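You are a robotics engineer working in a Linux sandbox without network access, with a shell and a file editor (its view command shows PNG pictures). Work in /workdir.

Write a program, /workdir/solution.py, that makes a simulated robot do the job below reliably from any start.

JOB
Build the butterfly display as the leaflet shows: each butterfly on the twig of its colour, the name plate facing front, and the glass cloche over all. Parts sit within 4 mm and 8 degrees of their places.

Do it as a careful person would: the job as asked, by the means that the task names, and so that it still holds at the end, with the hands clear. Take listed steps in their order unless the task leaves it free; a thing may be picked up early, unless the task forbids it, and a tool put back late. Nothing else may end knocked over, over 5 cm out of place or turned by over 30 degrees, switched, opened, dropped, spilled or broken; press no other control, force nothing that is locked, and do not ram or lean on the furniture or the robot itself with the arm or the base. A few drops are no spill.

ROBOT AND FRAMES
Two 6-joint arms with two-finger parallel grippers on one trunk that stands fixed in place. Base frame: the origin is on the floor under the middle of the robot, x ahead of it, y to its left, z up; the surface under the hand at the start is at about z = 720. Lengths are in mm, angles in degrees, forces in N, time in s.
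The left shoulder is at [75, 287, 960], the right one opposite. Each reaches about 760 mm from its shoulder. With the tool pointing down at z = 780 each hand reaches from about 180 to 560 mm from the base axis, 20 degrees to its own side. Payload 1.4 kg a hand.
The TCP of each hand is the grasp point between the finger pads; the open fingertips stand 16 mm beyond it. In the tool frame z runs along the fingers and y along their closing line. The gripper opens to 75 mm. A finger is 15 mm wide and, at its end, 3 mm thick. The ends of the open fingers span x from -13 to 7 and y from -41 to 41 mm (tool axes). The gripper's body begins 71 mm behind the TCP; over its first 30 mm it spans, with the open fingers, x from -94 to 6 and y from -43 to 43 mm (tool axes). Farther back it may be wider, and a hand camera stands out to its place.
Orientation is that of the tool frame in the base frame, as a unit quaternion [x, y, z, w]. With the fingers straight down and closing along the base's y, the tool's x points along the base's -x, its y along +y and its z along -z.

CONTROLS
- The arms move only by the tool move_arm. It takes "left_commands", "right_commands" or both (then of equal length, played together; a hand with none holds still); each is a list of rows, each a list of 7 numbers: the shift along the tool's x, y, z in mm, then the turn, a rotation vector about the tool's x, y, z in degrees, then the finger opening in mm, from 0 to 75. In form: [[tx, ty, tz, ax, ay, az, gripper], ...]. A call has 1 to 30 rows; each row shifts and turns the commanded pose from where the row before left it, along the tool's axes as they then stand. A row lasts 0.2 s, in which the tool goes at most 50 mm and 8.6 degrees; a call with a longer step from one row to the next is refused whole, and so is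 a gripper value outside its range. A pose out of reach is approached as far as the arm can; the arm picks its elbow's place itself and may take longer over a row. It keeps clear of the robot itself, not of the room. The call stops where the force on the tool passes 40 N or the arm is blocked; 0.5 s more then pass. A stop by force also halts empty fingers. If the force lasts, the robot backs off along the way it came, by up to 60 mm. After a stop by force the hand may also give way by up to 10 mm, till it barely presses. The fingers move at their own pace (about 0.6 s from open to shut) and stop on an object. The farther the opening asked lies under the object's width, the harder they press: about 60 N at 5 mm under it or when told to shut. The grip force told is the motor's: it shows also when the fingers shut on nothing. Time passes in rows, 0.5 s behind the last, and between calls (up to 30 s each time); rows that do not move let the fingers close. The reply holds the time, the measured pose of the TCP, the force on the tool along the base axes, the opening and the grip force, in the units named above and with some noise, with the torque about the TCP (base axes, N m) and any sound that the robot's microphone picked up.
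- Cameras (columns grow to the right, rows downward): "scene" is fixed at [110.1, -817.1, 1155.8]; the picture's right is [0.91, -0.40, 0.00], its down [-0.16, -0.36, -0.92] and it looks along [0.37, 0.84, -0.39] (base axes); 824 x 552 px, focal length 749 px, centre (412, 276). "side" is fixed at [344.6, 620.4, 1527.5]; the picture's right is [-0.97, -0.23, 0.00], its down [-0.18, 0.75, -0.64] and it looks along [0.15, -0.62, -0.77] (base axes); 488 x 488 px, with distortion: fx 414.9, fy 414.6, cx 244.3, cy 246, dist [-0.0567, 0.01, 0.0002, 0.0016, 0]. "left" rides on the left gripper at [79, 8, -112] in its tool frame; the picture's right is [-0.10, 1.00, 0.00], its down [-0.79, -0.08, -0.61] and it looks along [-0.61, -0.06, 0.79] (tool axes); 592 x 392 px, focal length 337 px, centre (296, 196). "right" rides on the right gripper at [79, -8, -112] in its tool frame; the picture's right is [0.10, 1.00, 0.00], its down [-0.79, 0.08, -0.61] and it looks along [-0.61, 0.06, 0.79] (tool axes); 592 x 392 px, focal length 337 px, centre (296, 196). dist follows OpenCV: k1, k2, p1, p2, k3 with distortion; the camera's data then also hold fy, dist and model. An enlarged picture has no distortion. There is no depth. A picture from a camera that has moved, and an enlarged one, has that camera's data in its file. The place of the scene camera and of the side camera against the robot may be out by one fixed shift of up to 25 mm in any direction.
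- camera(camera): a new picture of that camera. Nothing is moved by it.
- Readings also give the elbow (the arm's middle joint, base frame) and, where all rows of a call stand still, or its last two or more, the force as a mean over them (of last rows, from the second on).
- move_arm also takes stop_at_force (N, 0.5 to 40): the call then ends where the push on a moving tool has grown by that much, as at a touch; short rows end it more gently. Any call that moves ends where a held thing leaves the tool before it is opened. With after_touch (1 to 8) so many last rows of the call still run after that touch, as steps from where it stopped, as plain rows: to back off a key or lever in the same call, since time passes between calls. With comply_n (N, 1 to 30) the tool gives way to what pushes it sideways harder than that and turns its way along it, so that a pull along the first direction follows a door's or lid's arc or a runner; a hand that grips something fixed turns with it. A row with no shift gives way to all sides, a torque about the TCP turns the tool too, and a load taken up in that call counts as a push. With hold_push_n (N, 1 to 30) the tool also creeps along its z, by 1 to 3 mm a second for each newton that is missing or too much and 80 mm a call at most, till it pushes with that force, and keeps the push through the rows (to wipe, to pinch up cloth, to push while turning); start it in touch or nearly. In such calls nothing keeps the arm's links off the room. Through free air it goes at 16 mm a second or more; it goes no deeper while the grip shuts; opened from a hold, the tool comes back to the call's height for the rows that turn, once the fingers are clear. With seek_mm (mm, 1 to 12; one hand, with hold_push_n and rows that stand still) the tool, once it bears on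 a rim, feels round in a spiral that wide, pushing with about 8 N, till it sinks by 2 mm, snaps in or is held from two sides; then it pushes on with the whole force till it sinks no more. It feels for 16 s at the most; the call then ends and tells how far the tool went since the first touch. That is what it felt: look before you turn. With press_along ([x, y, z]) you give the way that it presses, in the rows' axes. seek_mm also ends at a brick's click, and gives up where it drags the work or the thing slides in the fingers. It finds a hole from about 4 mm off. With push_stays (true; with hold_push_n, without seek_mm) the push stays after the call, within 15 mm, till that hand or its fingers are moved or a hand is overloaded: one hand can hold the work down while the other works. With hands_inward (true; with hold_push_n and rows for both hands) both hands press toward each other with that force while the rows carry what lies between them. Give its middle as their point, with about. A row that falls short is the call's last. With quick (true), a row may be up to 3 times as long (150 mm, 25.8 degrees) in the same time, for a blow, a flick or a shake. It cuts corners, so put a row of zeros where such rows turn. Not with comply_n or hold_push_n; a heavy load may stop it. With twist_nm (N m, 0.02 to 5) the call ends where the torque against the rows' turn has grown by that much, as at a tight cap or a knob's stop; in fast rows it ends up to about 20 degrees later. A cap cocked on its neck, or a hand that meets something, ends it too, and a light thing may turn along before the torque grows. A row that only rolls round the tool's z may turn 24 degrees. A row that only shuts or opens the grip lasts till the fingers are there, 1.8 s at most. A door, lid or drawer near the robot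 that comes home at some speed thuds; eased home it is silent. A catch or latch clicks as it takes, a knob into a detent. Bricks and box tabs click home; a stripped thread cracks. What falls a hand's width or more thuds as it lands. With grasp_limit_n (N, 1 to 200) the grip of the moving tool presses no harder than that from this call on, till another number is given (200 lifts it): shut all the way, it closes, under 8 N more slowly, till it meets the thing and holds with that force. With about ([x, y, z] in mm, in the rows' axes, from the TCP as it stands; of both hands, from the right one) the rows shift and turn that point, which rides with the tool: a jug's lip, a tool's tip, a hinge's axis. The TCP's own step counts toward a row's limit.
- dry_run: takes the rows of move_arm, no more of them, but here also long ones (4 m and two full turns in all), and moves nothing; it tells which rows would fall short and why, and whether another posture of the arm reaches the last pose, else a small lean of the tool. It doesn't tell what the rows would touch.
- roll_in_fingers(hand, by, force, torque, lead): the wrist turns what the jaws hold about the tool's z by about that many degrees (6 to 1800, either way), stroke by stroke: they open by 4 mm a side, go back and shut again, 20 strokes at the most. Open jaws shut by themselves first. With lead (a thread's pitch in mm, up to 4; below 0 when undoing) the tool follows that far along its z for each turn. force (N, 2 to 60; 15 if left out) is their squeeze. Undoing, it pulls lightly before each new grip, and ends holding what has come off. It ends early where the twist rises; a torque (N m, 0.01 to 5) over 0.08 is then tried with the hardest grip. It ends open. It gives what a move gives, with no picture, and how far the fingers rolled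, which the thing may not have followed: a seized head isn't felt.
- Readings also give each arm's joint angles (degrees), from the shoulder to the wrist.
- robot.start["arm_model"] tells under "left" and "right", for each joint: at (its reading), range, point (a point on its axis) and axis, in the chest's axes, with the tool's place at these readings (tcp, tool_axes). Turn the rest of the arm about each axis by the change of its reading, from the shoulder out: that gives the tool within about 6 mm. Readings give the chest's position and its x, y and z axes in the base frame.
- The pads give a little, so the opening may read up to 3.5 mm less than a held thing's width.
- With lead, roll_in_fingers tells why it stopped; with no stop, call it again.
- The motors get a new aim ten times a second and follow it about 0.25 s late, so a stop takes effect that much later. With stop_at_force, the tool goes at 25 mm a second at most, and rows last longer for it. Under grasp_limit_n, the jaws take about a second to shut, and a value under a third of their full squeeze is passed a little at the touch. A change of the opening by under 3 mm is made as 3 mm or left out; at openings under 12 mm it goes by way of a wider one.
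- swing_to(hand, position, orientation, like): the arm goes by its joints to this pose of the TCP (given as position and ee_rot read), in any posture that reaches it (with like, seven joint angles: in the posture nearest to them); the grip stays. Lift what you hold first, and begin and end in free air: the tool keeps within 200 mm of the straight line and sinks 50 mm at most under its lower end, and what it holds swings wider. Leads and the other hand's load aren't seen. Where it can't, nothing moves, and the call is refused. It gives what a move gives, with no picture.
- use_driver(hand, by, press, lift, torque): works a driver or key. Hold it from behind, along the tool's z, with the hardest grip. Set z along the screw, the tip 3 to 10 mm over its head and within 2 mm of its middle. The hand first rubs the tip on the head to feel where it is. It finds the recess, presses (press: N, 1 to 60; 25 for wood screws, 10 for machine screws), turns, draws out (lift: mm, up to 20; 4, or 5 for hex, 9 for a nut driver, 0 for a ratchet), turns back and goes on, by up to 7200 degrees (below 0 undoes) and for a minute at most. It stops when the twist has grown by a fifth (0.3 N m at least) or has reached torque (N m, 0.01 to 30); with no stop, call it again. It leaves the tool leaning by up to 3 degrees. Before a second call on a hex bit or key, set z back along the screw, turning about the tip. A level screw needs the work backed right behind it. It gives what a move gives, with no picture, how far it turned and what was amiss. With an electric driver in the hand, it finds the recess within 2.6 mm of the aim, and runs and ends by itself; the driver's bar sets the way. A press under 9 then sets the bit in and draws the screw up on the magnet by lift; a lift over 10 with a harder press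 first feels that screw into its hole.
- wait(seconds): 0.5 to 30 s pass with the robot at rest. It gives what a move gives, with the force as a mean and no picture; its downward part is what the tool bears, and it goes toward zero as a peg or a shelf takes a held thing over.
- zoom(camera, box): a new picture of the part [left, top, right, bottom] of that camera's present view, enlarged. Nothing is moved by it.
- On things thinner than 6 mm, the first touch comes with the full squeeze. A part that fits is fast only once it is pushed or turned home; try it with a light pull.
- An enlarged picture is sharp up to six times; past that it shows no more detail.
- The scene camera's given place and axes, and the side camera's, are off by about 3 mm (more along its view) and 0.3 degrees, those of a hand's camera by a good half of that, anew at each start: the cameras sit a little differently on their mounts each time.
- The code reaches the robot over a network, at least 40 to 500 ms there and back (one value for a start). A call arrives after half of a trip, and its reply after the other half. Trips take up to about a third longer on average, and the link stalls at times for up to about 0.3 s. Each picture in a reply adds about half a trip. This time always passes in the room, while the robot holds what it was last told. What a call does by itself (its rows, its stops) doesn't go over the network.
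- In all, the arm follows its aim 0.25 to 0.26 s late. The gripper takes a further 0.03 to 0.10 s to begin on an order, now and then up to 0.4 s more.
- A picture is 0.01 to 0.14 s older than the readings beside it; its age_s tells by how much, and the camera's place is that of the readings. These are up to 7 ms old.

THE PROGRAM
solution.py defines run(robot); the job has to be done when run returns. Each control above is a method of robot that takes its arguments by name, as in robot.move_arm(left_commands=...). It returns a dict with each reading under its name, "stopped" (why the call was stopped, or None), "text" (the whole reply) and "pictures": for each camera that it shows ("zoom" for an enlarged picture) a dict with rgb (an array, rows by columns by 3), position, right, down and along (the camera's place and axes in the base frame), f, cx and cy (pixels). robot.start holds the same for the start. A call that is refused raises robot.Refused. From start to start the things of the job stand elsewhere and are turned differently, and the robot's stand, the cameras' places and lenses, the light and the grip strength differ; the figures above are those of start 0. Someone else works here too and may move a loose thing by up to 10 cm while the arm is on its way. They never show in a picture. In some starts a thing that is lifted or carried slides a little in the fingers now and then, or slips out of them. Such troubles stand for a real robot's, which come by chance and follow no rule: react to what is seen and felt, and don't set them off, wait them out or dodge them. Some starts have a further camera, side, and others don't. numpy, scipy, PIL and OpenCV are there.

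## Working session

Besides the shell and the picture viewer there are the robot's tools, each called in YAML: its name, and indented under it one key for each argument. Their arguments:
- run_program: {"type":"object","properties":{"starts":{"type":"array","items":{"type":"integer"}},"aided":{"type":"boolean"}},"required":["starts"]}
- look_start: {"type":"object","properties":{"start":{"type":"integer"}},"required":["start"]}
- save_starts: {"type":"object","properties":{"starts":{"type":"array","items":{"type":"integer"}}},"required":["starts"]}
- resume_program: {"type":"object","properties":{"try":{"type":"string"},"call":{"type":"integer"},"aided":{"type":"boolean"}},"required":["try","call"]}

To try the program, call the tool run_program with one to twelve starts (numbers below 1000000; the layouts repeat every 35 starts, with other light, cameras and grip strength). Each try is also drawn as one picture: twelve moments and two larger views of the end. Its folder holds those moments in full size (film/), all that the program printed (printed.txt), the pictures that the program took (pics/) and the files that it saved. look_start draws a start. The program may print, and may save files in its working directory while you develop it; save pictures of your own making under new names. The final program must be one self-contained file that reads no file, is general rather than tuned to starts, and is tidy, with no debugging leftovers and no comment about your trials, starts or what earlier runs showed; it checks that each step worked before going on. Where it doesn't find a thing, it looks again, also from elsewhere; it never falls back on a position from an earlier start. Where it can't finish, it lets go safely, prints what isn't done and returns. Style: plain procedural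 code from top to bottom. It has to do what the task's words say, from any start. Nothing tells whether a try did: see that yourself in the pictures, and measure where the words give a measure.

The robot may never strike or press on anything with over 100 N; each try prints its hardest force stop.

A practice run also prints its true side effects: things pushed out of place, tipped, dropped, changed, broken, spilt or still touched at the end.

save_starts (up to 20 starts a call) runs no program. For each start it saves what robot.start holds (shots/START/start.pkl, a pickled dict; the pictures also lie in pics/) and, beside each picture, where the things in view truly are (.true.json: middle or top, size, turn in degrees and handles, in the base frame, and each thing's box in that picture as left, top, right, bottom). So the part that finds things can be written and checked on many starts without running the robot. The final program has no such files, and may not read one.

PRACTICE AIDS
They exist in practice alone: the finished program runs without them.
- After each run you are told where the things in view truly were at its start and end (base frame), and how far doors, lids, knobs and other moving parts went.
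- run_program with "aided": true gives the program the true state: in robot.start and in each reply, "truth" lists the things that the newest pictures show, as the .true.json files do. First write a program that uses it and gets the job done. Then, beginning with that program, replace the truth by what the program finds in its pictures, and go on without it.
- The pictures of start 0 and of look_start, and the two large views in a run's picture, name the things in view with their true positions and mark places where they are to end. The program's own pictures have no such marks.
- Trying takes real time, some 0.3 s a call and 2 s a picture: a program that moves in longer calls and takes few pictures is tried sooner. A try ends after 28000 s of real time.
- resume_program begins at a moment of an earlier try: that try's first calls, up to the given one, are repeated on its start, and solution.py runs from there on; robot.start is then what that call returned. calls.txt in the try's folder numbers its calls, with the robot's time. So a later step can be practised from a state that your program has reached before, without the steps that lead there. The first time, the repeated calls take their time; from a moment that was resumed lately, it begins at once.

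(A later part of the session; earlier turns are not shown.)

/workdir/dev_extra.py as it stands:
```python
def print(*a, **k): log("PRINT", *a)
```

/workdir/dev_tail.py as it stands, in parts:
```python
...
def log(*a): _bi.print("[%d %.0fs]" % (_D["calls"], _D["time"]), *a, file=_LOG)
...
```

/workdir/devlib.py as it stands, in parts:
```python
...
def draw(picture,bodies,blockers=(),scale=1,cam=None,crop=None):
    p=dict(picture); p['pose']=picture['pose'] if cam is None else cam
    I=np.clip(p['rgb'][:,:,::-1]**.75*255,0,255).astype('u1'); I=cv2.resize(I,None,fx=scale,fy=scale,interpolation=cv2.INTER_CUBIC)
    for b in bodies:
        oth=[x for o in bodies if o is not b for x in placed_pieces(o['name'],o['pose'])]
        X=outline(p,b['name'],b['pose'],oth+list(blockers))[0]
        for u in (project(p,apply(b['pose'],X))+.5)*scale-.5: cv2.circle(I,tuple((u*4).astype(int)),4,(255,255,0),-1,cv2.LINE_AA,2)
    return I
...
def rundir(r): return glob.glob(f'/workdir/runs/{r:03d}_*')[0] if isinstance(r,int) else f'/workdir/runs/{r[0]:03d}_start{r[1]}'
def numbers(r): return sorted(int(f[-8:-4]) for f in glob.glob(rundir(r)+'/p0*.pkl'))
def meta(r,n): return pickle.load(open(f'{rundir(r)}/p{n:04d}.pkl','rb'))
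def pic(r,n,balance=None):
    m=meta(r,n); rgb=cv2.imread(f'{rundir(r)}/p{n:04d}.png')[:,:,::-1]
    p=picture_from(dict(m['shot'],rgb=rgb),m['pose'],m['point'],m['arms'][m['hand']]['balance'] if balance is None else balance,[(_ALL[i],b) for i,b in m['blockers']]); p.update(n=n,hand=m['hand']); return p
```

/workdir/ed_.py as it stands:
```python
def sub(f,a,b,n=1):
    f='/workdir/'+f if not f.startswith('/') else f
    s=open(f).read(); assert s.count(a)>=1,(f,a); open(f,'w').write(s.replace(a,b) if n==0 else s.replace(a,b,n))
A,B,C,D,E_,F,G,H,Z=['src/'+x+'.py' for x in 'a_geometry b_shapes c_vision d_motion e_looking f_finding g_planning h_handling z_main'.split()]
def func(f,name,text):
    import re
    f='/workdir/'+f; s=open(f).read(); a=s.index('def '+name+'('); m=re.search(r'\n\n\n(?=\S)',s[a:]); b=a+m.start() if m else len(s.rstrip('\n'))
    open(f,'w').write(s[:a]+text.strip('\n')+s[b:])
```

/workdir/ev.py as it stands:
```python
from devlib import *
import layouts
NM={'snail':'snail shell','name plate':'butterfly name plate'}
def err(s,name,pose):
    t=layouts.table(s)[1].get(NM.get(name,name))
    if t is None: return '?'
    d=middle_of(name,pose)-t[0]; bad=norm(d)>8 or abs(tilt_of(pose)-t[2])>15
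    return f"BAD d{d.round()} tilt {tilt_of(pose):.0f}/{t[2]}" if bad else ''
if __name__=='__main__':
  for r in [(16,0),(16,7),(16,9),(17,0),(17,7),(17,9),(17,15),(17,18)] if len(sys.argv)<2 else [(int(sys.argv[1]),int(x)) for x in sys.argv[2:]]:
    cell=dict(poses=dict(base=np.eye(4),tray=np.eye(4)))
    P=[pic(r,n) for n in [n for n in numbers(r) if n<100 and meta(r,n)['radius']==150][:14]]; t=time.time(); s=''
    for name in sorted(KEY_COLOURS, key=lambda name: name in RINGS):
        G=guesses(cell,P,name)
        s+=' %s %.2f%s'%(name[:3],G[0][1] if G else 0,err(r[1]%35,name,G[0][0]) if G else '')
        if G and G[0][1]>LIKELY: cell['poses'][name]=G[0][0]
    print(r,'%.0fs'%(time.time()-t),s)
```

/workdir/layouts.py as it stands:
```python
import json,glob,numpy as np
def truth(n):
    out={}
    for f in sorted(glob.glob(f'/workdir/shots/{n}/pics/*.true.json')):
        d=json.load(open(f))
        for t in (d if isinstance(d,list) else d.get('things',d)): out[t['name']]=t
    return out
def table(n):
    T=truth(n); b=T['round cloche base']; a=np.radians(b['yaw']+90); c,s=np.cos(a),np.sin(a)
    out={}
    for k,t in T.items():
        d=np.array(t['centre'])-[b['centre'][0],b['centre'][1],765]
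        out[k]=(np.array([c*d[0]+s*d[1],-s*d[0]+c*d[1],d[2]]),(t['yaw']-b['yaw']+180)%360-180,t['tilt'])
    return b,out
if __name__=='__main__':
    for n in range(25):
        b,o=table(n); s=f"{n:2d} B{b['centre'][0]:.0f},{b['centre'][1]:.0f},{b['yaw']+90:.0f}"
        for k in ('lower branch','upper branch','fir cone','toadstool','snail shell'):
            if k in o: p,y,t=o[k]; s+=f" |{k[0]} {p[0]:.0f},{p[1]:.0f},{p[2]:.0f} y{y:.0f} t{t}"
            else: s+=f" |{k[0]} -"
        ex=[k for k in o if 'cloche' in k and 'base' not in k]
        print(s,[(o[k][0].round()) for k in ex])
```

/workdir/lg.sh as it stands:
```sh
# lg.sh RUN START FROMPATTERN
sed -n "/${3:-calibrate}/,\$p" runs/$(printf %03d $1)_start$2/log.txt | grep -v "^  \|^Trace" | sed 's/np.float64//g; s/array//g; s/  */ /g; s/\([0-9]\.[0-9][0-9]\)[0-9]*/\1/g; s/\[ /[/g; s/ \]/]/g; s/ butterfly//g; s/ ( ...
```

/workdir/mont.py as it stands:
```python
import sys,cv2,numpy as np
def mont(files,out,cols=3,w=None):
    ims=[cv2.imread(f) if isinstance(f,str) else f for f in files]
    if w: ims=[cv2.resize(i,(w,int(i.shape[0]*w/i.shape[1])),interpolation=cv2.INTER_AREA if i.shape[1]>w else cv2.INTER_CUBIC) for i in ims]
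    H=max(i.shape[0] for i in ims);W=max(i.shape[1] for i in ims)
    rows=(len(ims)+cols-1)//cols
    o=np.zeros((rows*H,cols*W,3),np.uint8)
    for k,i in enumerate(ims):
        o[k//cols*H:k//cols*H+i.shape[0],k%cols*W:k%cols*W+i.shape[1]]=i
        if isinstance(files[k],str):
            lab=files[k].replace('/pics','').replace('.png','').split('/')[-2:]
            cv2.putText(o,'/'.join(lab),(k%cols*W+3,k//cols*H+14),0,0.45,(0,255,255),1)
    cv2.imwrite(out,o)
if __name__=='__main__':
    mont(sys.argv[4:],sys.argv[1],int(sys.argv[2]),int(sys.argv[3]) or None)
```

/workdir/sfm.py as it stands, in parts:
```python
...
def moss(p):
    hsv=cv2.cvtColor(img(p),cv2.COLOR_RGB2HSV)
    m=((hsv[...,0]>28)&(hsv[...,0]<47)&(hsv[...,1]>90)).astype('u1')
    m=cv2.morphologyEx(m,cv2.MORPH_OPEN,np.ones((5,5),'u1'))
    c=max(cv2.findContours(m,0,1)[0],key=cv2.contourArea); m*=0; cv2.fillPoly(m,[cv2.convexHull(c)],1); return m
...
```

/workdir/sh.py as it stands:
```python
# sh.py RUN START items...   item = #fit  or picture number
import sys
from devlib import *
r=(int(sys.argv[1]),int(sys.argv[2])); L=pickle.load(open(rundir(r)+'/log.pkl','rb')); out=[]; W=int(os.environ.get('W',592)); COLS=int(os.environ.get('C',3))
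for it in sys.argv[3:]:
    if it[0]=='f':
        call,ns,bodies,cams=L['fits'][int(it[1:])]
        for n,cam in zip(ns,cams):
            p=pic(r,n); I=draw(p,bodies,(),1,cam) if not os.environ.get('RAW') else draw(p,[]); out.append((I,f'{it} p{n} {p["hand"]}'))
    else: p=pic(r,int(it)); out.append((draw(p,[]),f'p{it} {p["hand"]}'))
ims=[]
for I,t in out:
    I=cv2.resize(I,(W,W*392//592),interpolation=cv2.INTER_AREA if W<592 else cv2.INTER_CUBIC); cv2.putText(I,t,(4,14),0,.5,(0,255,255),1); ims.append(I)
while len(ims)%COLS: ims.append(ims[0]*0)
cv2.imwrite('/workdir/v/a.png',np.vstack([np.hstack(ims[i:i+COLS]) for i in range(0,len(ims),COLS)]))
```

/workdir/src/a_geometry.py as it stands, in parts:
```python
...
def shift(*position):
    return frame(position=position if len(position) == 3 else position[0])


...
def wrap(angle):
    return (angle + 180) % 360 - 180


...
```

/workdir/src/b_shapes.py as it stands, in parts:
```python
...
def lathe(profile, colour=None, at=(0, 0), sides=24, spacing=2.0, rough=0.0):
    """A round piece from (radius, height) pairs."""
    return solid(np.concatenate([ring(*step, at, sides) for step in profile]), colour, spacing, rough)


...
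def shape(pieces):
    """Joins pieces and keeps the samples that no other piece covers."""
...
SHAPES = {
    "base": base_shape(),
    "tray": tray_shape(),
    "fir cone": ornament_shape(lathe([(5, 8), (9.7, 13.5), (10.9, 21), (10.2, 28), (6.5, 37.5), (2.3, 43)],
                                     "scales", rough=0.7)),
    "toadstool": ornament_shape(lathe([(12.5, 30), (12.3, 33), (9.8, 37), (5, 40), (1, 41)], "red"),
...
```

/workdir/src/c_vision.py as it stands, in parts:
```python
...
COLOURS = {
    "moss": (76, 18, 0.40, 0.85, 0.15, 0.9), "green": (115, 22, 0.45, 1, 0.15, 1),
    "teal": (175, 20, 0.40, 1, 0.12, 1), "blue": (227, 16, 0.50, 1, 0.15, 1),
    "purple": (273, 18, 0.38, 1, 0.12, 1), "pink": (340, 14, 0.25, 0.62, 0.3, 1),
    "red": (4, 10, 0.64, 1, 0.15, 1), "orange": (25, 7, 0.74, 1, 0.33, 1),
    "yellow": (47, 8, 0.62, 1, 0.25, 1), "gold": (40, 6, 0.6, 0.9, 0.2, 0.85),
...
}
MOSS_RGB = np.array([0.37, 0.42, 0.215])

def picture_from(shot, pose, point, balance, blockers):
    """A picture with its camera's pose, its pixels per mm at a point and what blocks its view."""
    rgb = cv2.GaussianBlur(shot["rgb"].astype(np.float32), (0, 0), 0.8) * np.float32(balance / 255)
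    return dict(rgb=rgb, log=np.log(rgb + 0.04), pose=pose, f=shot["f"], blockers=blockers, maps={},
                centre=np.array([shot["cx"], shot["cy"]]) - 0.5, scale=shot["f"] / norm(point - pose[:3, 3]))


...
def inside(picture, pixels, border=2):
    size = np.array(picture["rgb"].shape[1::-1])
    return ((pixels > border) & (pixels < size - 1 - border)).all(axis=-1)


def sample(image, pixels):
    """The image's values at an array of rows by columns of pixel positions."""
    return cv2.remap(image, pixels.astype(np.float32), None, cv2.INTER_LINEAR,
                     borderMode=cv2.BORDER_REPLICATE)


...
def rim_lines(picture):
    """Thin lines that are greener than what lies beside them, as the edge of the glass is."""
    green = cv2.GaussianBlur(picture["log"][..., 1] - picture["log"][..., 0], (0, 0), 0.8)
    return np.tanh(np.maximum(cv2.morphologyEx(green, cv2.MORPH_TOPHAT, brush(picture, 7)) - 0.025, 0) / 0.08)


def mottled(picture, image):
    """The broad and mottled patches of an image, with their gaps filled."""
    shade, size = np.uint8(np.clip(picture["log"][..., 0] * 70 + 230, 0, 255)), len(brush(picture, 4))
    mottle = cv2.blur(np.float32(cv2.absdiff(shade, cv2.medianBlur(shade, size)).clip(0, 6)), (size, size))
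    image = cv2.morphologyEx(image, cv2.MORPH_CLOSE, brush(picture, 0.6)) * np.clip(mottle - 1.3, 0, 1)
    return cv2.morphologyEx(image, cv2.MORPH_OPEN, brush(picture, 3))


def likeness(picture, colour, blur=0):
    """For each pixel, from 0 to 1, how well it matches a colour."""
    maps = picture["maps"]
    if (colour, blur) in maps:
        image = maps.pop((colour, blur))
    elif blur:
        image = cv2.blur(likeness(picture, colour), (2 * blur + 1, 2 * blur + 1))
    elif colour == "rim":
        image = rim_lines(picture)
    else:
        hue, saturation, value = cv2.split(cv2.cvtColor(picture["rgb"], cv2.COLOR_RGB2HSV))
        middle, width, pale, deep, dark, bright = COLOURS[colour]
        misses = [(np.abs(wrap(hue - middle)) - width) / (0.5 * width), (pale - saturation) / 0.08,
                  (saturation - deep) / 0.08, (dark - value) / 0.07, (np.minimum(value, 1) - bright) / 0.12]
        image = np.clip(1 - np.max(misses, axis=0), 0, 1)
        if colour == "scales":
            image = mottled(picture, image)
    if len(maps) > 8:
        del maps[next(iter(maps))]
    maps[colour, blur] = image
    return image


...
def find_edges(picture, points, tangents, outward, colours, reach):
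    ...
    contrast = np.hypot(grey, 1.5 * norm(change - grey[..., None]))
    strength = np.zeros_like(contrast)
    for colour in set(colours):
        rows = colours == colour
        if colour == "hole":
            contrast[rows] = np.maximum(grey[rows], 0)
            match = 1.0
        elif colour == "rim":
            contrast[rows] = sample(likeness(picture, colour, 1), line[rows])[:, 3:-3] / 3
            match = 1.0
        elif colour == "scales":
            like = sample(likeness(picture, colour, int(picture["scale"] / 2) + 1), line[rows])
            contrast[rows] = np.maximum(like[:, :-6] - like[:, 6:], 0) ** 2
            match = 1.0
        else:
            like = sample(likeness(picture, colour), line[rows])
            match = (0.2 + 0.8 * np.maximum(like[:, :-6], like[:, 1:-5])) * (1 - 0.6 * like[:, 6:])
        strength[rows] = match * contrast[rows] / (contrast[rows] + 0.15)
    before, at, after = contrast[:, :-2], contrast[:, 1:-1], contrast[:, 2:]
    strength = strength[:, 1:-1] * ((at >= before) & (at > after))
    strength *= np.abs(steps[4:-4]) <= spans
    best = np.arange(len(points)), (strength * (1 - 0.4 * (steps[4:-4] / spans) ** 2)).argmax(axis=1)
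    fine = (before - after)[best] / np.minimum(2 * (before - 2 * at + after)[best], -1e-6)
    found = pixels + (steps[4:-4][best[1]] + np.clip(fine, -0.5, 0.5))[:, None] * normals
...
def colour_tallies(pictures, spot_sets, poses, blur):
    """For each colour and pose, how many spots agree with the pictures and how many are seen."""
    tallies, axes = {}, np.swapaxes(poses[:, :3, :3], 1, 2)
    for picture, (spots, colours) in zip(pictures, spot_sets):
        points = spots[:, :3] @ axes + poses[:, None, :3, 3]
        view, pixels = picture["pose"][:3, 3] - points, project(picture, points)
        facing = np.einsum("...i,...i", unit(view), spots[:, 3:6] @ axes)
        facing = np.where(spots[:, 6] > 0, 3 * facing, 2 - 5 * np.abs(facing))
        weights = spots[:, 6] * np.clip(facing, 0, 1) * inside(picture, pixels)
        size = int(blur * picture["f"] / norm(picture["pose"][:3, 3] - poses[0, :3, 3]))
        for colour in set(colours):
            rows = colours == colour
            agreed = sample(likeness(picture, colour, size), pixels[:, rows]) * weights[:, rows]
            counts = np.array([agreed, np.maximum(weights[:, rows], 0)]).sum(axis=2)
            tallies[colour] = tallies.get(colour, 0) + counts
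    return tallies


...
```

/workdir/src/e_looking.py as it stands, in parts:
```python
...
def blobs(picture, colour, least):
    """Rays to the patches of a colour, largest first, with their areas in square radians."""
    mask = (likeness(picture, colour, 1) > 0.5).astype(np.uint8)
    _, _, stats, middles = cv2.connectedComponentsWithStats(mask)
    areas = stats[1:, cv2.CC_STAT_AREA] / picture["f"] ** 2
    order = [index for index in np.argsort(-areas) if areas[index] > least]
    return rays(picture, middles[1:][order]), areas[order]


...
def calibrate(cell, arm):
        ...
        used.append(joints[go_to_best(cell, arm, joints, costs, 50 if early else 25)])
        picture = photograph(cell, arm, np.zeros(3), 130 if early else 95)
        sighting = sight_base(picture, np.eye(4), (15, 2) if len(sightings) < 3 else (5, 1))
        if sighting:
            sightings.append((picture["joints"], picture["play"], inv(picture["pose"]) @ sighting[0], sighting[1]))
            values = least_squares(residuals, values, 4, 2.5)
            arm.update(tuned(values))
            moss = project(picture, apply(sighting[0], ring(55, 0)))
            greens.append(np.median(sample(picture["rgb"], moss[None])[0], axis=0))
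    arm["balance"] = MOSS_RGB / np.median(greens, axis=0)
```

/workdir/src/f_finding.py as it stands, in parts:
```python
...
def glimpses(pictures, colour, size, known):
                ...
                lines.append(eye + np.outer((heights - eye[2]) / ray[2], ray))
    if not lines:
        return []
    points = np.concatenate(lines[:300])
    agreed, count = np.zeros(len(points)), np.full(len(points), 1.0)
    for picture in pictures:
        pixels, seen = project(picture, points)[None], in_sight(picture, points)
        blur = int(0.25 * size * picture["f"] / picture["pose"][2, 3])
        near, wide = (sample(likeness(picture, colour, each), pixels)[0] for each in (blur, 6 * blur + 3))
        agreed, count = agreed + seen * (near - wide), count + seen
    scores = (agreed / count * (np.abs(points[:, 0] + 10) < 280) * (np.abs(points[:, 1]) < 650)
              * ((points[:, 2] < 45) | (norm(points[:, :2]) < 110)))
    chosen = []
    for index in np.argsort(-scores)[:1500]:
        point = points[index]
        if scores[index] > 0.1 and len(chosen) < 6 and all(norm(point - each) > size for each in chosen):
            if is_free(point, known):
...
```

```bash
cd /workdir && python3 - <<'E'
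from ed_ import *
sub(C,'return dict(rgb=rgb, log=np.log(rgb + 0.04), pose=pose,','return dict(log=np.log(rgb + DIMMEST), pose=pose,')
sub(C,'MOSS_RGB = np.array([0.37, 0.42, 0.215])','MOSS_RGB, DIMMEST = np.array([0.37, 0.42, 0.215]), 0.04')
sub(C,'picture["rgb"].shape[1::-1]','picture["log"].shape[1::-1]')
func(C,'likeness','''
def colour_map(picture, colour, blur=0):
    """For each pixel, from 0 to 255, how well it matches a colour; the latest maps are kept."""
    maps = picture["maps"]
    if (colour, blur) in maps:
        image = maps.pop((colour, blur))
    elif blur:
        image = cv2.blur(colour_map(picture, colour), (2 * blur + 1, 2 * blur + 1))
    elif colour == "rim":
        image = np.uint8(255 * rim_lines(picture))
    else:
        hue, saturation, value = cv2.split(cv2.cvtColor(np.exp(picture["log"]) - DIMMEST, cv2.COLOR_RGB2HSV))
        middle, width, pale, deep, dark, bright = COLOURS[colour]
        misses = [(np.abs(wrap(hue - middle)) - width) / (0.5 * width), (pale - saturation) / 0.08,
                  (saturation - deep) / 0.08, (dark - value) / 0.07, (np.minimum(value, 1) - bright) / 0.12]
        image = np.clip(1 - np.max(misses, axis=0), 0, 1)
        image = np.uint8(255 * (mottled(picture, image) if colour == "scales" else image))
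    if len(maps) > 18:
        del maps[next(iter(maps))]
    maps[colour, blur] = image
    return image


def likeness(picture, colour, pixels, blur=0):
    """From 0 to 1, how well the picture matches a colour at these pixels."""
    return sample(colour_map(picture, colour, blur), pixels) / 255
''')
sub(C,'sample(likeness(picture, colour, 1), line[rows])','likeness(picture, colour, line[rows], 1)')
sub(C,'sample(likeness(picture, colour, int(picture["scale"] / 2) + 1), line[rows])','likeness(picture, colour, line[rows], int(picture["scale"] / 2) + 1)')
sub(C,'sample(likeness(picture, colour), line[rows])','likeness(picture, colour, line[rows])')
sub(C,'sample(likeness(picture, colour, size), pixels[:, rows])','likeness(picture, colour, pixels[:, rows], size)')
sub(E_,'(likeness(picture, colour, 1) > 0.5)','(colour_map(picture, colour, 1) > 127)')
sub(E_,'np.median(sample(picture["rgb"], moss[None])[0], axis=0)','np.exp(np.median(sample(picture["log"], moss[None])[0], axis=0)) - DIMMEST')
sub(F,'(sample(likeness(picture, colour, each), pixels)[0] for','(likeness(picture, colour, pixels, each)[0] for')
sub('devlib.py',"np.clip(p['rgb'][:,:,::-1]**.75*255,0,255)","np.clip(np.maximum(np.exp(p['log'])-.04,0)[:,:,::-1]**.75*255,0,255)")
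E
/usr/bin/time -v python3 ev.py 17 15 2>&1 | grep "low\|Maximum res"; /usr/bin/time -v python3 -c "import solution" 2>&1 | grep "Maximum res\|Elapsed"; rm -f log.txt; ./lg.sh 17 7 "===== yellow" | head -60
```

```text
[548 956s] ===== yellow
[552 966s] match #365 [550, 552] yellow [-93.4 -378.2 -31.5 0.4 -0.4 0.7] d[1.4 1.4 0.4 0.3 -1.2 0.4] r0.79 s[0.71]
[552 966s] locate
[552 966s] is_seated yellow False [-72.3 -408.5 -105.2 0.2 -0.5 0.4]
[552 966s] plan yellow merit -2 right [0 0 18] y-79 p0
[555 974s] match #366 [555] yellow [-94.2 -379.3 -31. -0.1 -0.3 1.2] d[-0.8 -1.1 0.5 -0.5 0.1 0.5] r0.70 s[0.71]
[557 976s] match #369 [557] yellow [-94.6 -380.3 -31.3 -0.1 -0.3 0.3] d[-0.4 -1. -0.3 0. 0. -0.9] r0.68 s[0.67]
[563 986s] take width 10.4
[569 1000s] match #371 [568, 569] yellow [-20.7 29.5 99.5 0.5 0.3 0.2] d[0.7 -0.7 0.5 0.1 0.5 0.1] r0.61 s[0.67 0.84]
[575 1007s] match #372 [574, 575] yellow [-24.2 30.6 90.6 -0.5 -0.4 -0.2] d[-0.1 0. -0.2 -0.6 -0.6 -0.] r0.64 s[0.73 0.83]
[583 1020s] sink True [-1.63 6.93 1.04]
[584 1022s] ! right None ['heard: thud']
[586 1025s] put
[588 1025s] match #374 [587, 588] yellow [-24. 35.6 75.8 0.7 0.1 -2.] d[0.4 -1.6 -0.3 -0.2 -0.4 -2.3] r0.18 s[0.28 0.86]
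[588 1025s] ===== yellow
[593 1038s] match #376 [591, 593] yellow [-26.2 38.1 76.5 2.8 2.1 1.7] d[-1.8 0.9 0.4 1.9 1.5 1.5] r0.08 s[0.28 0.89]
[593 1038s] guesses yellow [0.57 0.45 0.45 0.44 0.44 0.43 0.14] (([116., -2., 8.]), 'tilt 134')
[593 1038s] locate
[593 1038s] is_seated yellow False [117.4 -34.6 -46.4 36.6 130.4 15.6]
[593 1038s] plan TROUBLE no grip reaches both the part and its seat
[593 1038s] PRINT yellow: no grip reaches both the part and its seat
[593 1038s] ===== yellow
[597 1071s] match #393 [595, 597] yellow [95.2 -2.7 28.1 35. 128.3 15.2] d[-0.2 0.1 -0.2 -1.2 -2.1 -0.3] r0.04 s[0.07]
[597 1071s] guesses yellow [0.46 0.46 0.38 0.37 0.33] (([63., -77., 109.]), 'tilt 58')
[603 1083s] guesses yellow [0.57 0.56 0.5 0.49 0.49 0.49 0.49 0.47 0.45 0.44 0.15] (([-51., -57., 47.]), 'tilt 40')
[607 1093s] match #426 [605, 607] yellow [-34.2 -62.6 25.2 25.8 -36.7 -102.5] d[-0.9 -1.3 0.2 -1.7 1.9 -1.9] r0.04 s[0.07]
[607 1093s] guesses yellow [0.67 0.6 0.58 0.56 0.54 0.53 0.51 0.48 0.46 0.39 0.39 0.33 0.08 0.06 0.] (([-20., -336., -6.]), 'tilt 2')
[607 1093s] locate
[607 1093s] is_seated yellow False [-1.6 -366.2 -107.7 1.1 -0.7 16.5]
[607 1093s] plan yellow merit -24 right [0 0 20] y-90 p0
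[610 1101s] match #459 [610] yellow [-17.3 -333.4 -34.9 0.6 -3.3 17.9] d[2. 2.3 -0.4 -0.3 -2.4 0.6] r0.49 s[0.45]
[612 1104s] match #460 [612] yellow [-16.9 -333.2 -34.7 1. -4.8 18.3] d[0.4 0.1 0.2 0.6 -1.4 0.4] r0.61 s[0.62]
[618 1114s] take width 10.4
[623 1124s] match #463 [622, 623] yellow [-23.6 30.5 102.7 3.6 -1.4 3.5] d[-0.2 -0.2 3.4 3.5 -0.9 -0.] r0.35 s[0.66 0.82]
[628 1130s] match #464 [627, 628] yellow [-20.5 28.8 91.3 1.2 -0.3 3.6] d[0.8 -0.8 0.3 0.9 -0.4 0.] r0.35 s[0.66 0.83]
[631 1133s] match #466 [630, 631] yellow [-22.7 30.7 92.4 0.6 -0.1 3.6] d[-0.2 0.6 -0.1 0.3 -0.2 -0.] r0.35 s[0.66 0.81]
[639 1146s] sink True [0.08 -0.29 0.29]
[642 1151s] put
[644 1151s] match #469 [643, 644] yellow [-22.6 28.7 75.2 -1.2 2.7 16.2] d[-0.3 -0.7 0.4 -1.6 2.5 12.6] r0.57 s[0.67 0.89]
[644 1151s] is_seated yellow False [0.2 -0.8 0.3 -1.8 2.5 14.4]
[644 1151s] ===== yellow
[649 1164s] match #471 [647, 649] yellow [-22.3 29.6 75.1 -0.7 2.2 15.4] d[0.2 0.9 -0.1 0.5 -0.4 -0.8] r0.22 s[0.48 0.83]
[649 1164s] guesses yellow [0.56 0.56 0.45 0.43 0.37 0.03] (([-21., 30., 103.]), 'tilt 2')
[649 1164s] locate
[649 1164s] is_seated yellow False [0.6 0.2 0.1 1.9 2.6 123.5]
[649 1164s] plan yellow merit -3 right [0 0 20] y-79 p10
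[652 1170s] match #485 [652] yellow [-22.4 31.1 74.7 3.2 0.1 134.3] d[-0. 1.4 0. 2.1 0.1 8.7] r0.42 s[0.53]
[654 1173s] match #487 [654] yellow [-23.4 33.8 74.7 5.9 -2.7 139.7] d[-1. 2.7 -0. 2.9 1. 5.4] r0.38 s[0.57]
[664 1189s] take width 10.4
[669 1200s] match #489 [668, 669] yellow [-22.2 31.6 98. 0.1 2.8 2.2] d[-0.2 1.3 -1.2 -0.4 3.2 0.1] r0.27 s[0.65 0.82]
[669 1200s] put TROUBLE it does not sit in the fingers as expected
[669 1200s] PRINT yellow: it does not sit in the fingers as expected; trying again
[671 1205s] plan yellow merit 1 right [1 1 20] y-79 p10
[676 1210s] match #491 [675, 676] yellow [-24.4 30.9 97. 0.8 3.6 2.8] d[-0.3 1.7 -1.1 0.5 3.4 0.] r0.28 s[0.65 0.85]
[676 1210s] put TROUBLE it does not sit in the fingers as expected
[676 1210s] PRINT yellow: it does not sit in the fingers as expected; trying again
[678 1215s] plan yellow merit 1 right [1 1 20] y-79 p10
[683 1220s] match #493 [682, 683] yellow [-25.7 30.7 98.7 1.1 3.6 3.] d[-0.7 2.1 -1.3 0.9 3.3 0.1] r0.28 s[0.64 0.84]
[683 1220s] put TROUBLE it does not sit in the fingers as expected
[683 1220s] PRINT yellow: it does not sit in the fingers as expected; trying again
```

```bash
cd /workdir && ./lg.sh 17 0 "===== cloche" | head -34 | cut -c1-170
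```

```text
[888 1347s] ===== cloche
[895 1359s] match #477 [891, 893, 895] cloche [56.7 350.2 -36.6 0. 0.3 -0.] d[-0.2 -1.1 0.1 0.1 0.2 -0.] r0.80 s[0.9]
[895 1359s] locate
[895 1359s] is_seated cloche False [56. 350.2 -24.6 0. 0.3 0.1]
[895 1359s] plan cloche merit -2 left [3 -3 200] y-50 p65
[910 1382s] take width 25.4
[918 1396s] match #479 [917, 918] cloche [5. 0.3 171. -1.2 -1.6 0.3] d[5.4 -0.1 0. -1.1 -1.8 0.3] r0.58 s[0.71 0.52]
[923 1401s] match #480 [922, 923] cloche [1.4 2.2 174.1 0.3 0.1 -0.1] d[1.1 0.4 0.3 -0. -0. -0.] r0.57 s[0.69 0.55]
[928 1407s] match #483 [927, 928] cloche [-0.6 0.3 146.4 -0.3 0.1 0.7] d[-0.2 1.1 -1.4 -0.2 -0. 0.7] r0.52 s[0.59 0.7]
[934 1413s] match #485 [933, 934] cloche [0.7 -2.5 152.1 -0.1 -0.3 1.] d[-0.3 -0.6 0.2 0.1 -0. 1.2] r0.52 s[0.6 0.66]
[939 1419s] match #486 [938, 939] cloche [0. -0.2 115.6 0.4 -0.1 0.] d[-0.6 0.2 -0.5 0.2 0. -0.1] r0.57 s[0.63 0.71]
[943 1424s] match #488 [942, 943] cloche [-0. -2.1 92.6 -0.7 0.2 0.3] d[-1.7 -1.4 0.2 -0.9 0.6 0.] r0.50 s[0.51 0.57]
[945 1424s] match #490 [944, 945] cloche [-0.1 -1.7 92.7 -0.6 0.1 0.3] d[-0. 0.4 0.1 0.1 -0.1 0.] r0.52 s[0.54 0.57]
[952 1434s] match #493 [951, 952] cloche [2.3 3.3 59.3 0.9 0.1 0.5] d[2.2 3.2 -1.8 0.8 -0.1 0.4] r0.49 s[0.56 0.7]
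[956 1437s] match #495 [955, 956] cloche [-0.8 2.9 61.9 0.2 0.7 0.1] d[-0.3 2.6 -1.9 0.2 0.7 -0.2] r0.59 s[0.63 0.7]
[962 1444s] match #496 [961, 962] cloche [-0.5 0. 64.1 -0.1 -0. 0.3] d[-0.2 0.2 -0.1 -0. -0. 0.1] r0.58 s[0.63 0.71]
[969 1452s] match #499 [968, 969] cloche [-2.4 -6. 36.5 0.1 -1.1 1.8] d[-0.6 -5.6 2.3 0.4 -1.3 1.6] r0.55 s[0.57 0.51]
[975 1458s] match #501 [974, 975] cloche [-1.2 0.1 36.5 -0.7 0.6 0.6] d[0.4 0.4 0.7 -0.5 0.2 0.5] r0.55 s[0.59 0.4]
[979 1462s] match #503 [978, 979] cloche [0.9 0.9 12.4 0. 0.4 0.6] d[1.1 0.1 0.2 0.3 0.1 -0.2] r0.52 s[0.56 0.45]
[990 1478s] put
[992 1478s] match #505 [991, 992] cloche [-0.5 -3.9 -4.2 -0. 1.6 5.2] d[-6.2 3.2 -0.1 1.2 2.8 5.2] r0.47 s[0.49 0.47]
[992 1478s] is_seated cloche False [-0.5 -4. 7.3 0.3 1.5 4.8]
[992 1478s] ===== cloche
[999 1492s] match #507 [995, 997, 999] cloche [-0.4 2.9 -5.1 0. 1.6 5.2] d[0.2 6.8 -0.9 0. -0. 0.] r0.54 s[0.49 0.63]
[999 1492s] guesses cloche [0.25] (([174., 494., 68.]), 'tilt 0')
[999 1492s] locate
[999 1492s] is_seated cloche False [-0. 2.2 6.5 0.2 1.3 5.]
[999 1492s] plan cloche merit -2 right [4 0 200] y0 p60
[1015 1521s] take width 24.8
[1023 1532s] match #511 [1022, 1023] cloche [10.2 3.2 168.5 1. -2.4 0.2] d[6.9 2.6 -3.9 1.2 -2.3 0.4] r0.36 s[0.3 0.54]
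[1028 1536s] match #513 [1027, 1028] cloche [9.8 -3.4 173.3 -0.7 -3.1 -0.9] d[9.7 -4.3 -0.8 -0.6 -3.4 -0.8] r0.67 s[0.72 0.56]
[1032 1540s] match #514 [1031, 1032] cloche [0.7 1.4 174. -0. -0.2 0.1] d[-0.7 -0.4 1. -0. -0.1 0.] r0.67 s[0.74 0.45]
[1037 1546s] match #517 [1036, 1037] cloche [0.2 1.3 148.9 0. 0.5 0.9] d[0.6 0.1 -0.2 -0. -0. 0.2] r0.69 s[0.74 0.56]
[1043 1553s] match #518 [1042, 1043] cloche [0.4 -1.4 117.3 -0.2 0.5 0.1] d[0.6 -0.3 -1.2 -0.1 0. 0.] r0.77 s[0.84 0.55]
```

```bash
cd /workdir && W=592 C=3 RAW=1 python3 sh.py 17 0 917 918 943 952 969 979
```

```text
(no output)
```

View /workdir/v/a.png

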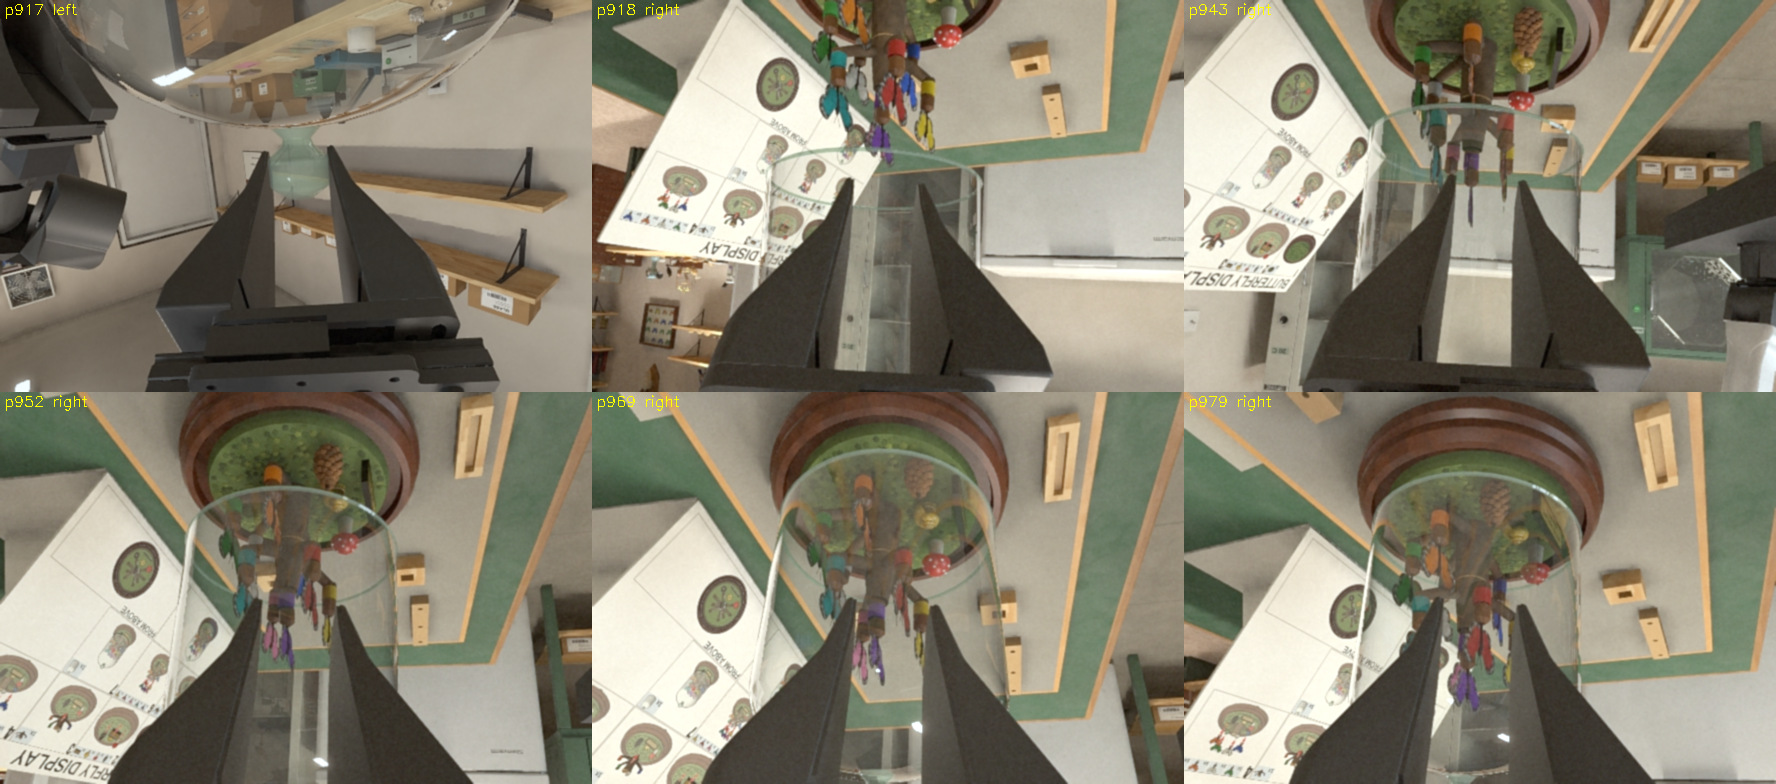

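```bash
cd /workdir && python3 - <<'E'
from devlib import *
r=(17,0)
print([n for n in numbers(r) if 888<n<915 or 999<n<1020])
ims=[]
SHAPES['cloche']=shape([lathe([(7, 190), (13, 195), (13, 207), (6, 212.5)],"knob",spacing=2),*SHAPES['cloche']['pieces'][1:]])
for n in [891,893]+[n for n in numbers(r) if 895<n<915 or 999<n<1020]:
    p=pic(r,n); m=meta(r,n); pose=m['poses'].get('cloche',shift(56.7,350.2,-36.6))
    ims.append(cv2.resize(draw(p,[dict(name='cloche',pose=pose)]),(592,392)))
cv2.imwrite('v/a.png',np.vstack([np.hstack(ims[:3]),np.hstack(ims[3:6])]))
E
```

```text
[891, 893, 895, 898, 900]Traceback (most recent call last):
  File "<stdin>", line 9, in <module>
    return _nx.concatenate(arrs, 0, dtype=dtype, casting=casting)
           ~~~~~~~~~~~~~~~^^^^^^^^^^^^^^^^^^^^^^^^^^^^^^^^^^^^^^^
ValueError: all the input array dimensions except for the concatenation axis must match exactly, but along dimension 1, the array at index 0 has size 1776 and the array at index 1 has size 592
```

View /workdir/v/a.png

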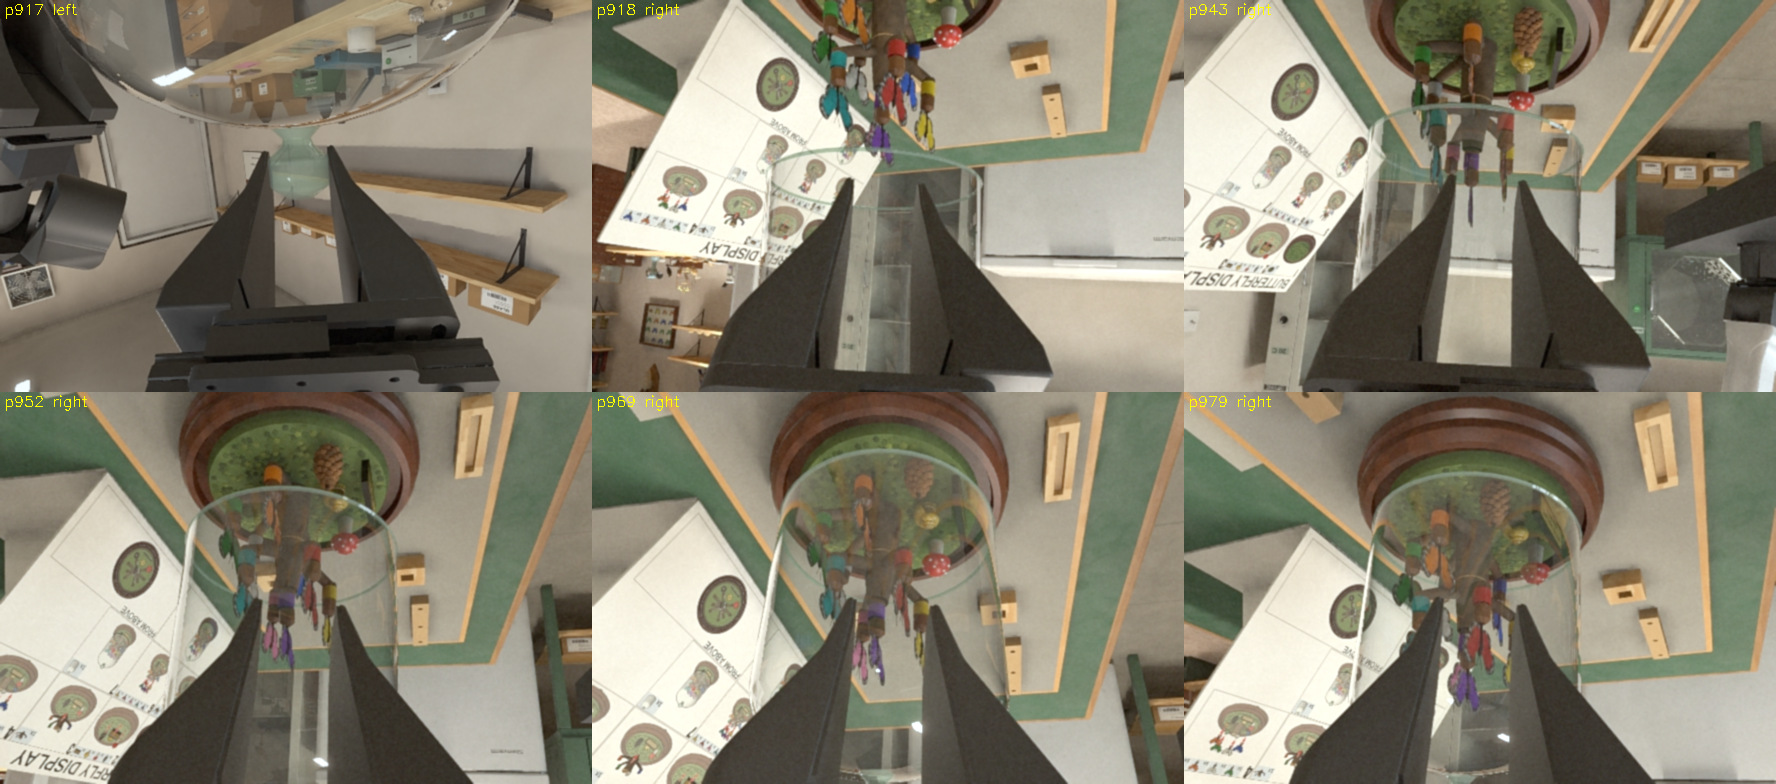

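```bash
cd /workdir && sed -i "s#'/p0\*.pkl'#'/p[0-9]*.pkl'#" devlib.py && python3 - <<'E'
from devlib import *
r=(17,0)
ns=[n for n in numbers(r) if 895<n<915 or 999<n<1020]; print(ns)
ims=[]
SHAPES['cloche']=shape([lathe([(7, 190), (13, 195), (13, 207), (6, 212.5)],"knob",spacing=2),*SHAPES['cloche']['pieces'][1:]])
for n in [891,893]+ns:
    p=pic(r,n); m=meta(r,n); pose=m['poses'].get('cloche',shift(56.7,350.2,-36.6))
    ims.append(cv2.resize(draw(p,[dict(name='cloche',pose=pose)]),(592,392)))
cv2.imwrite('v/a.png',np.vstack([np.hstack(ims[:3]),np.hstack(ims[3:6])]))
E
```

```text
[898, 900, 1002, 1004]
```

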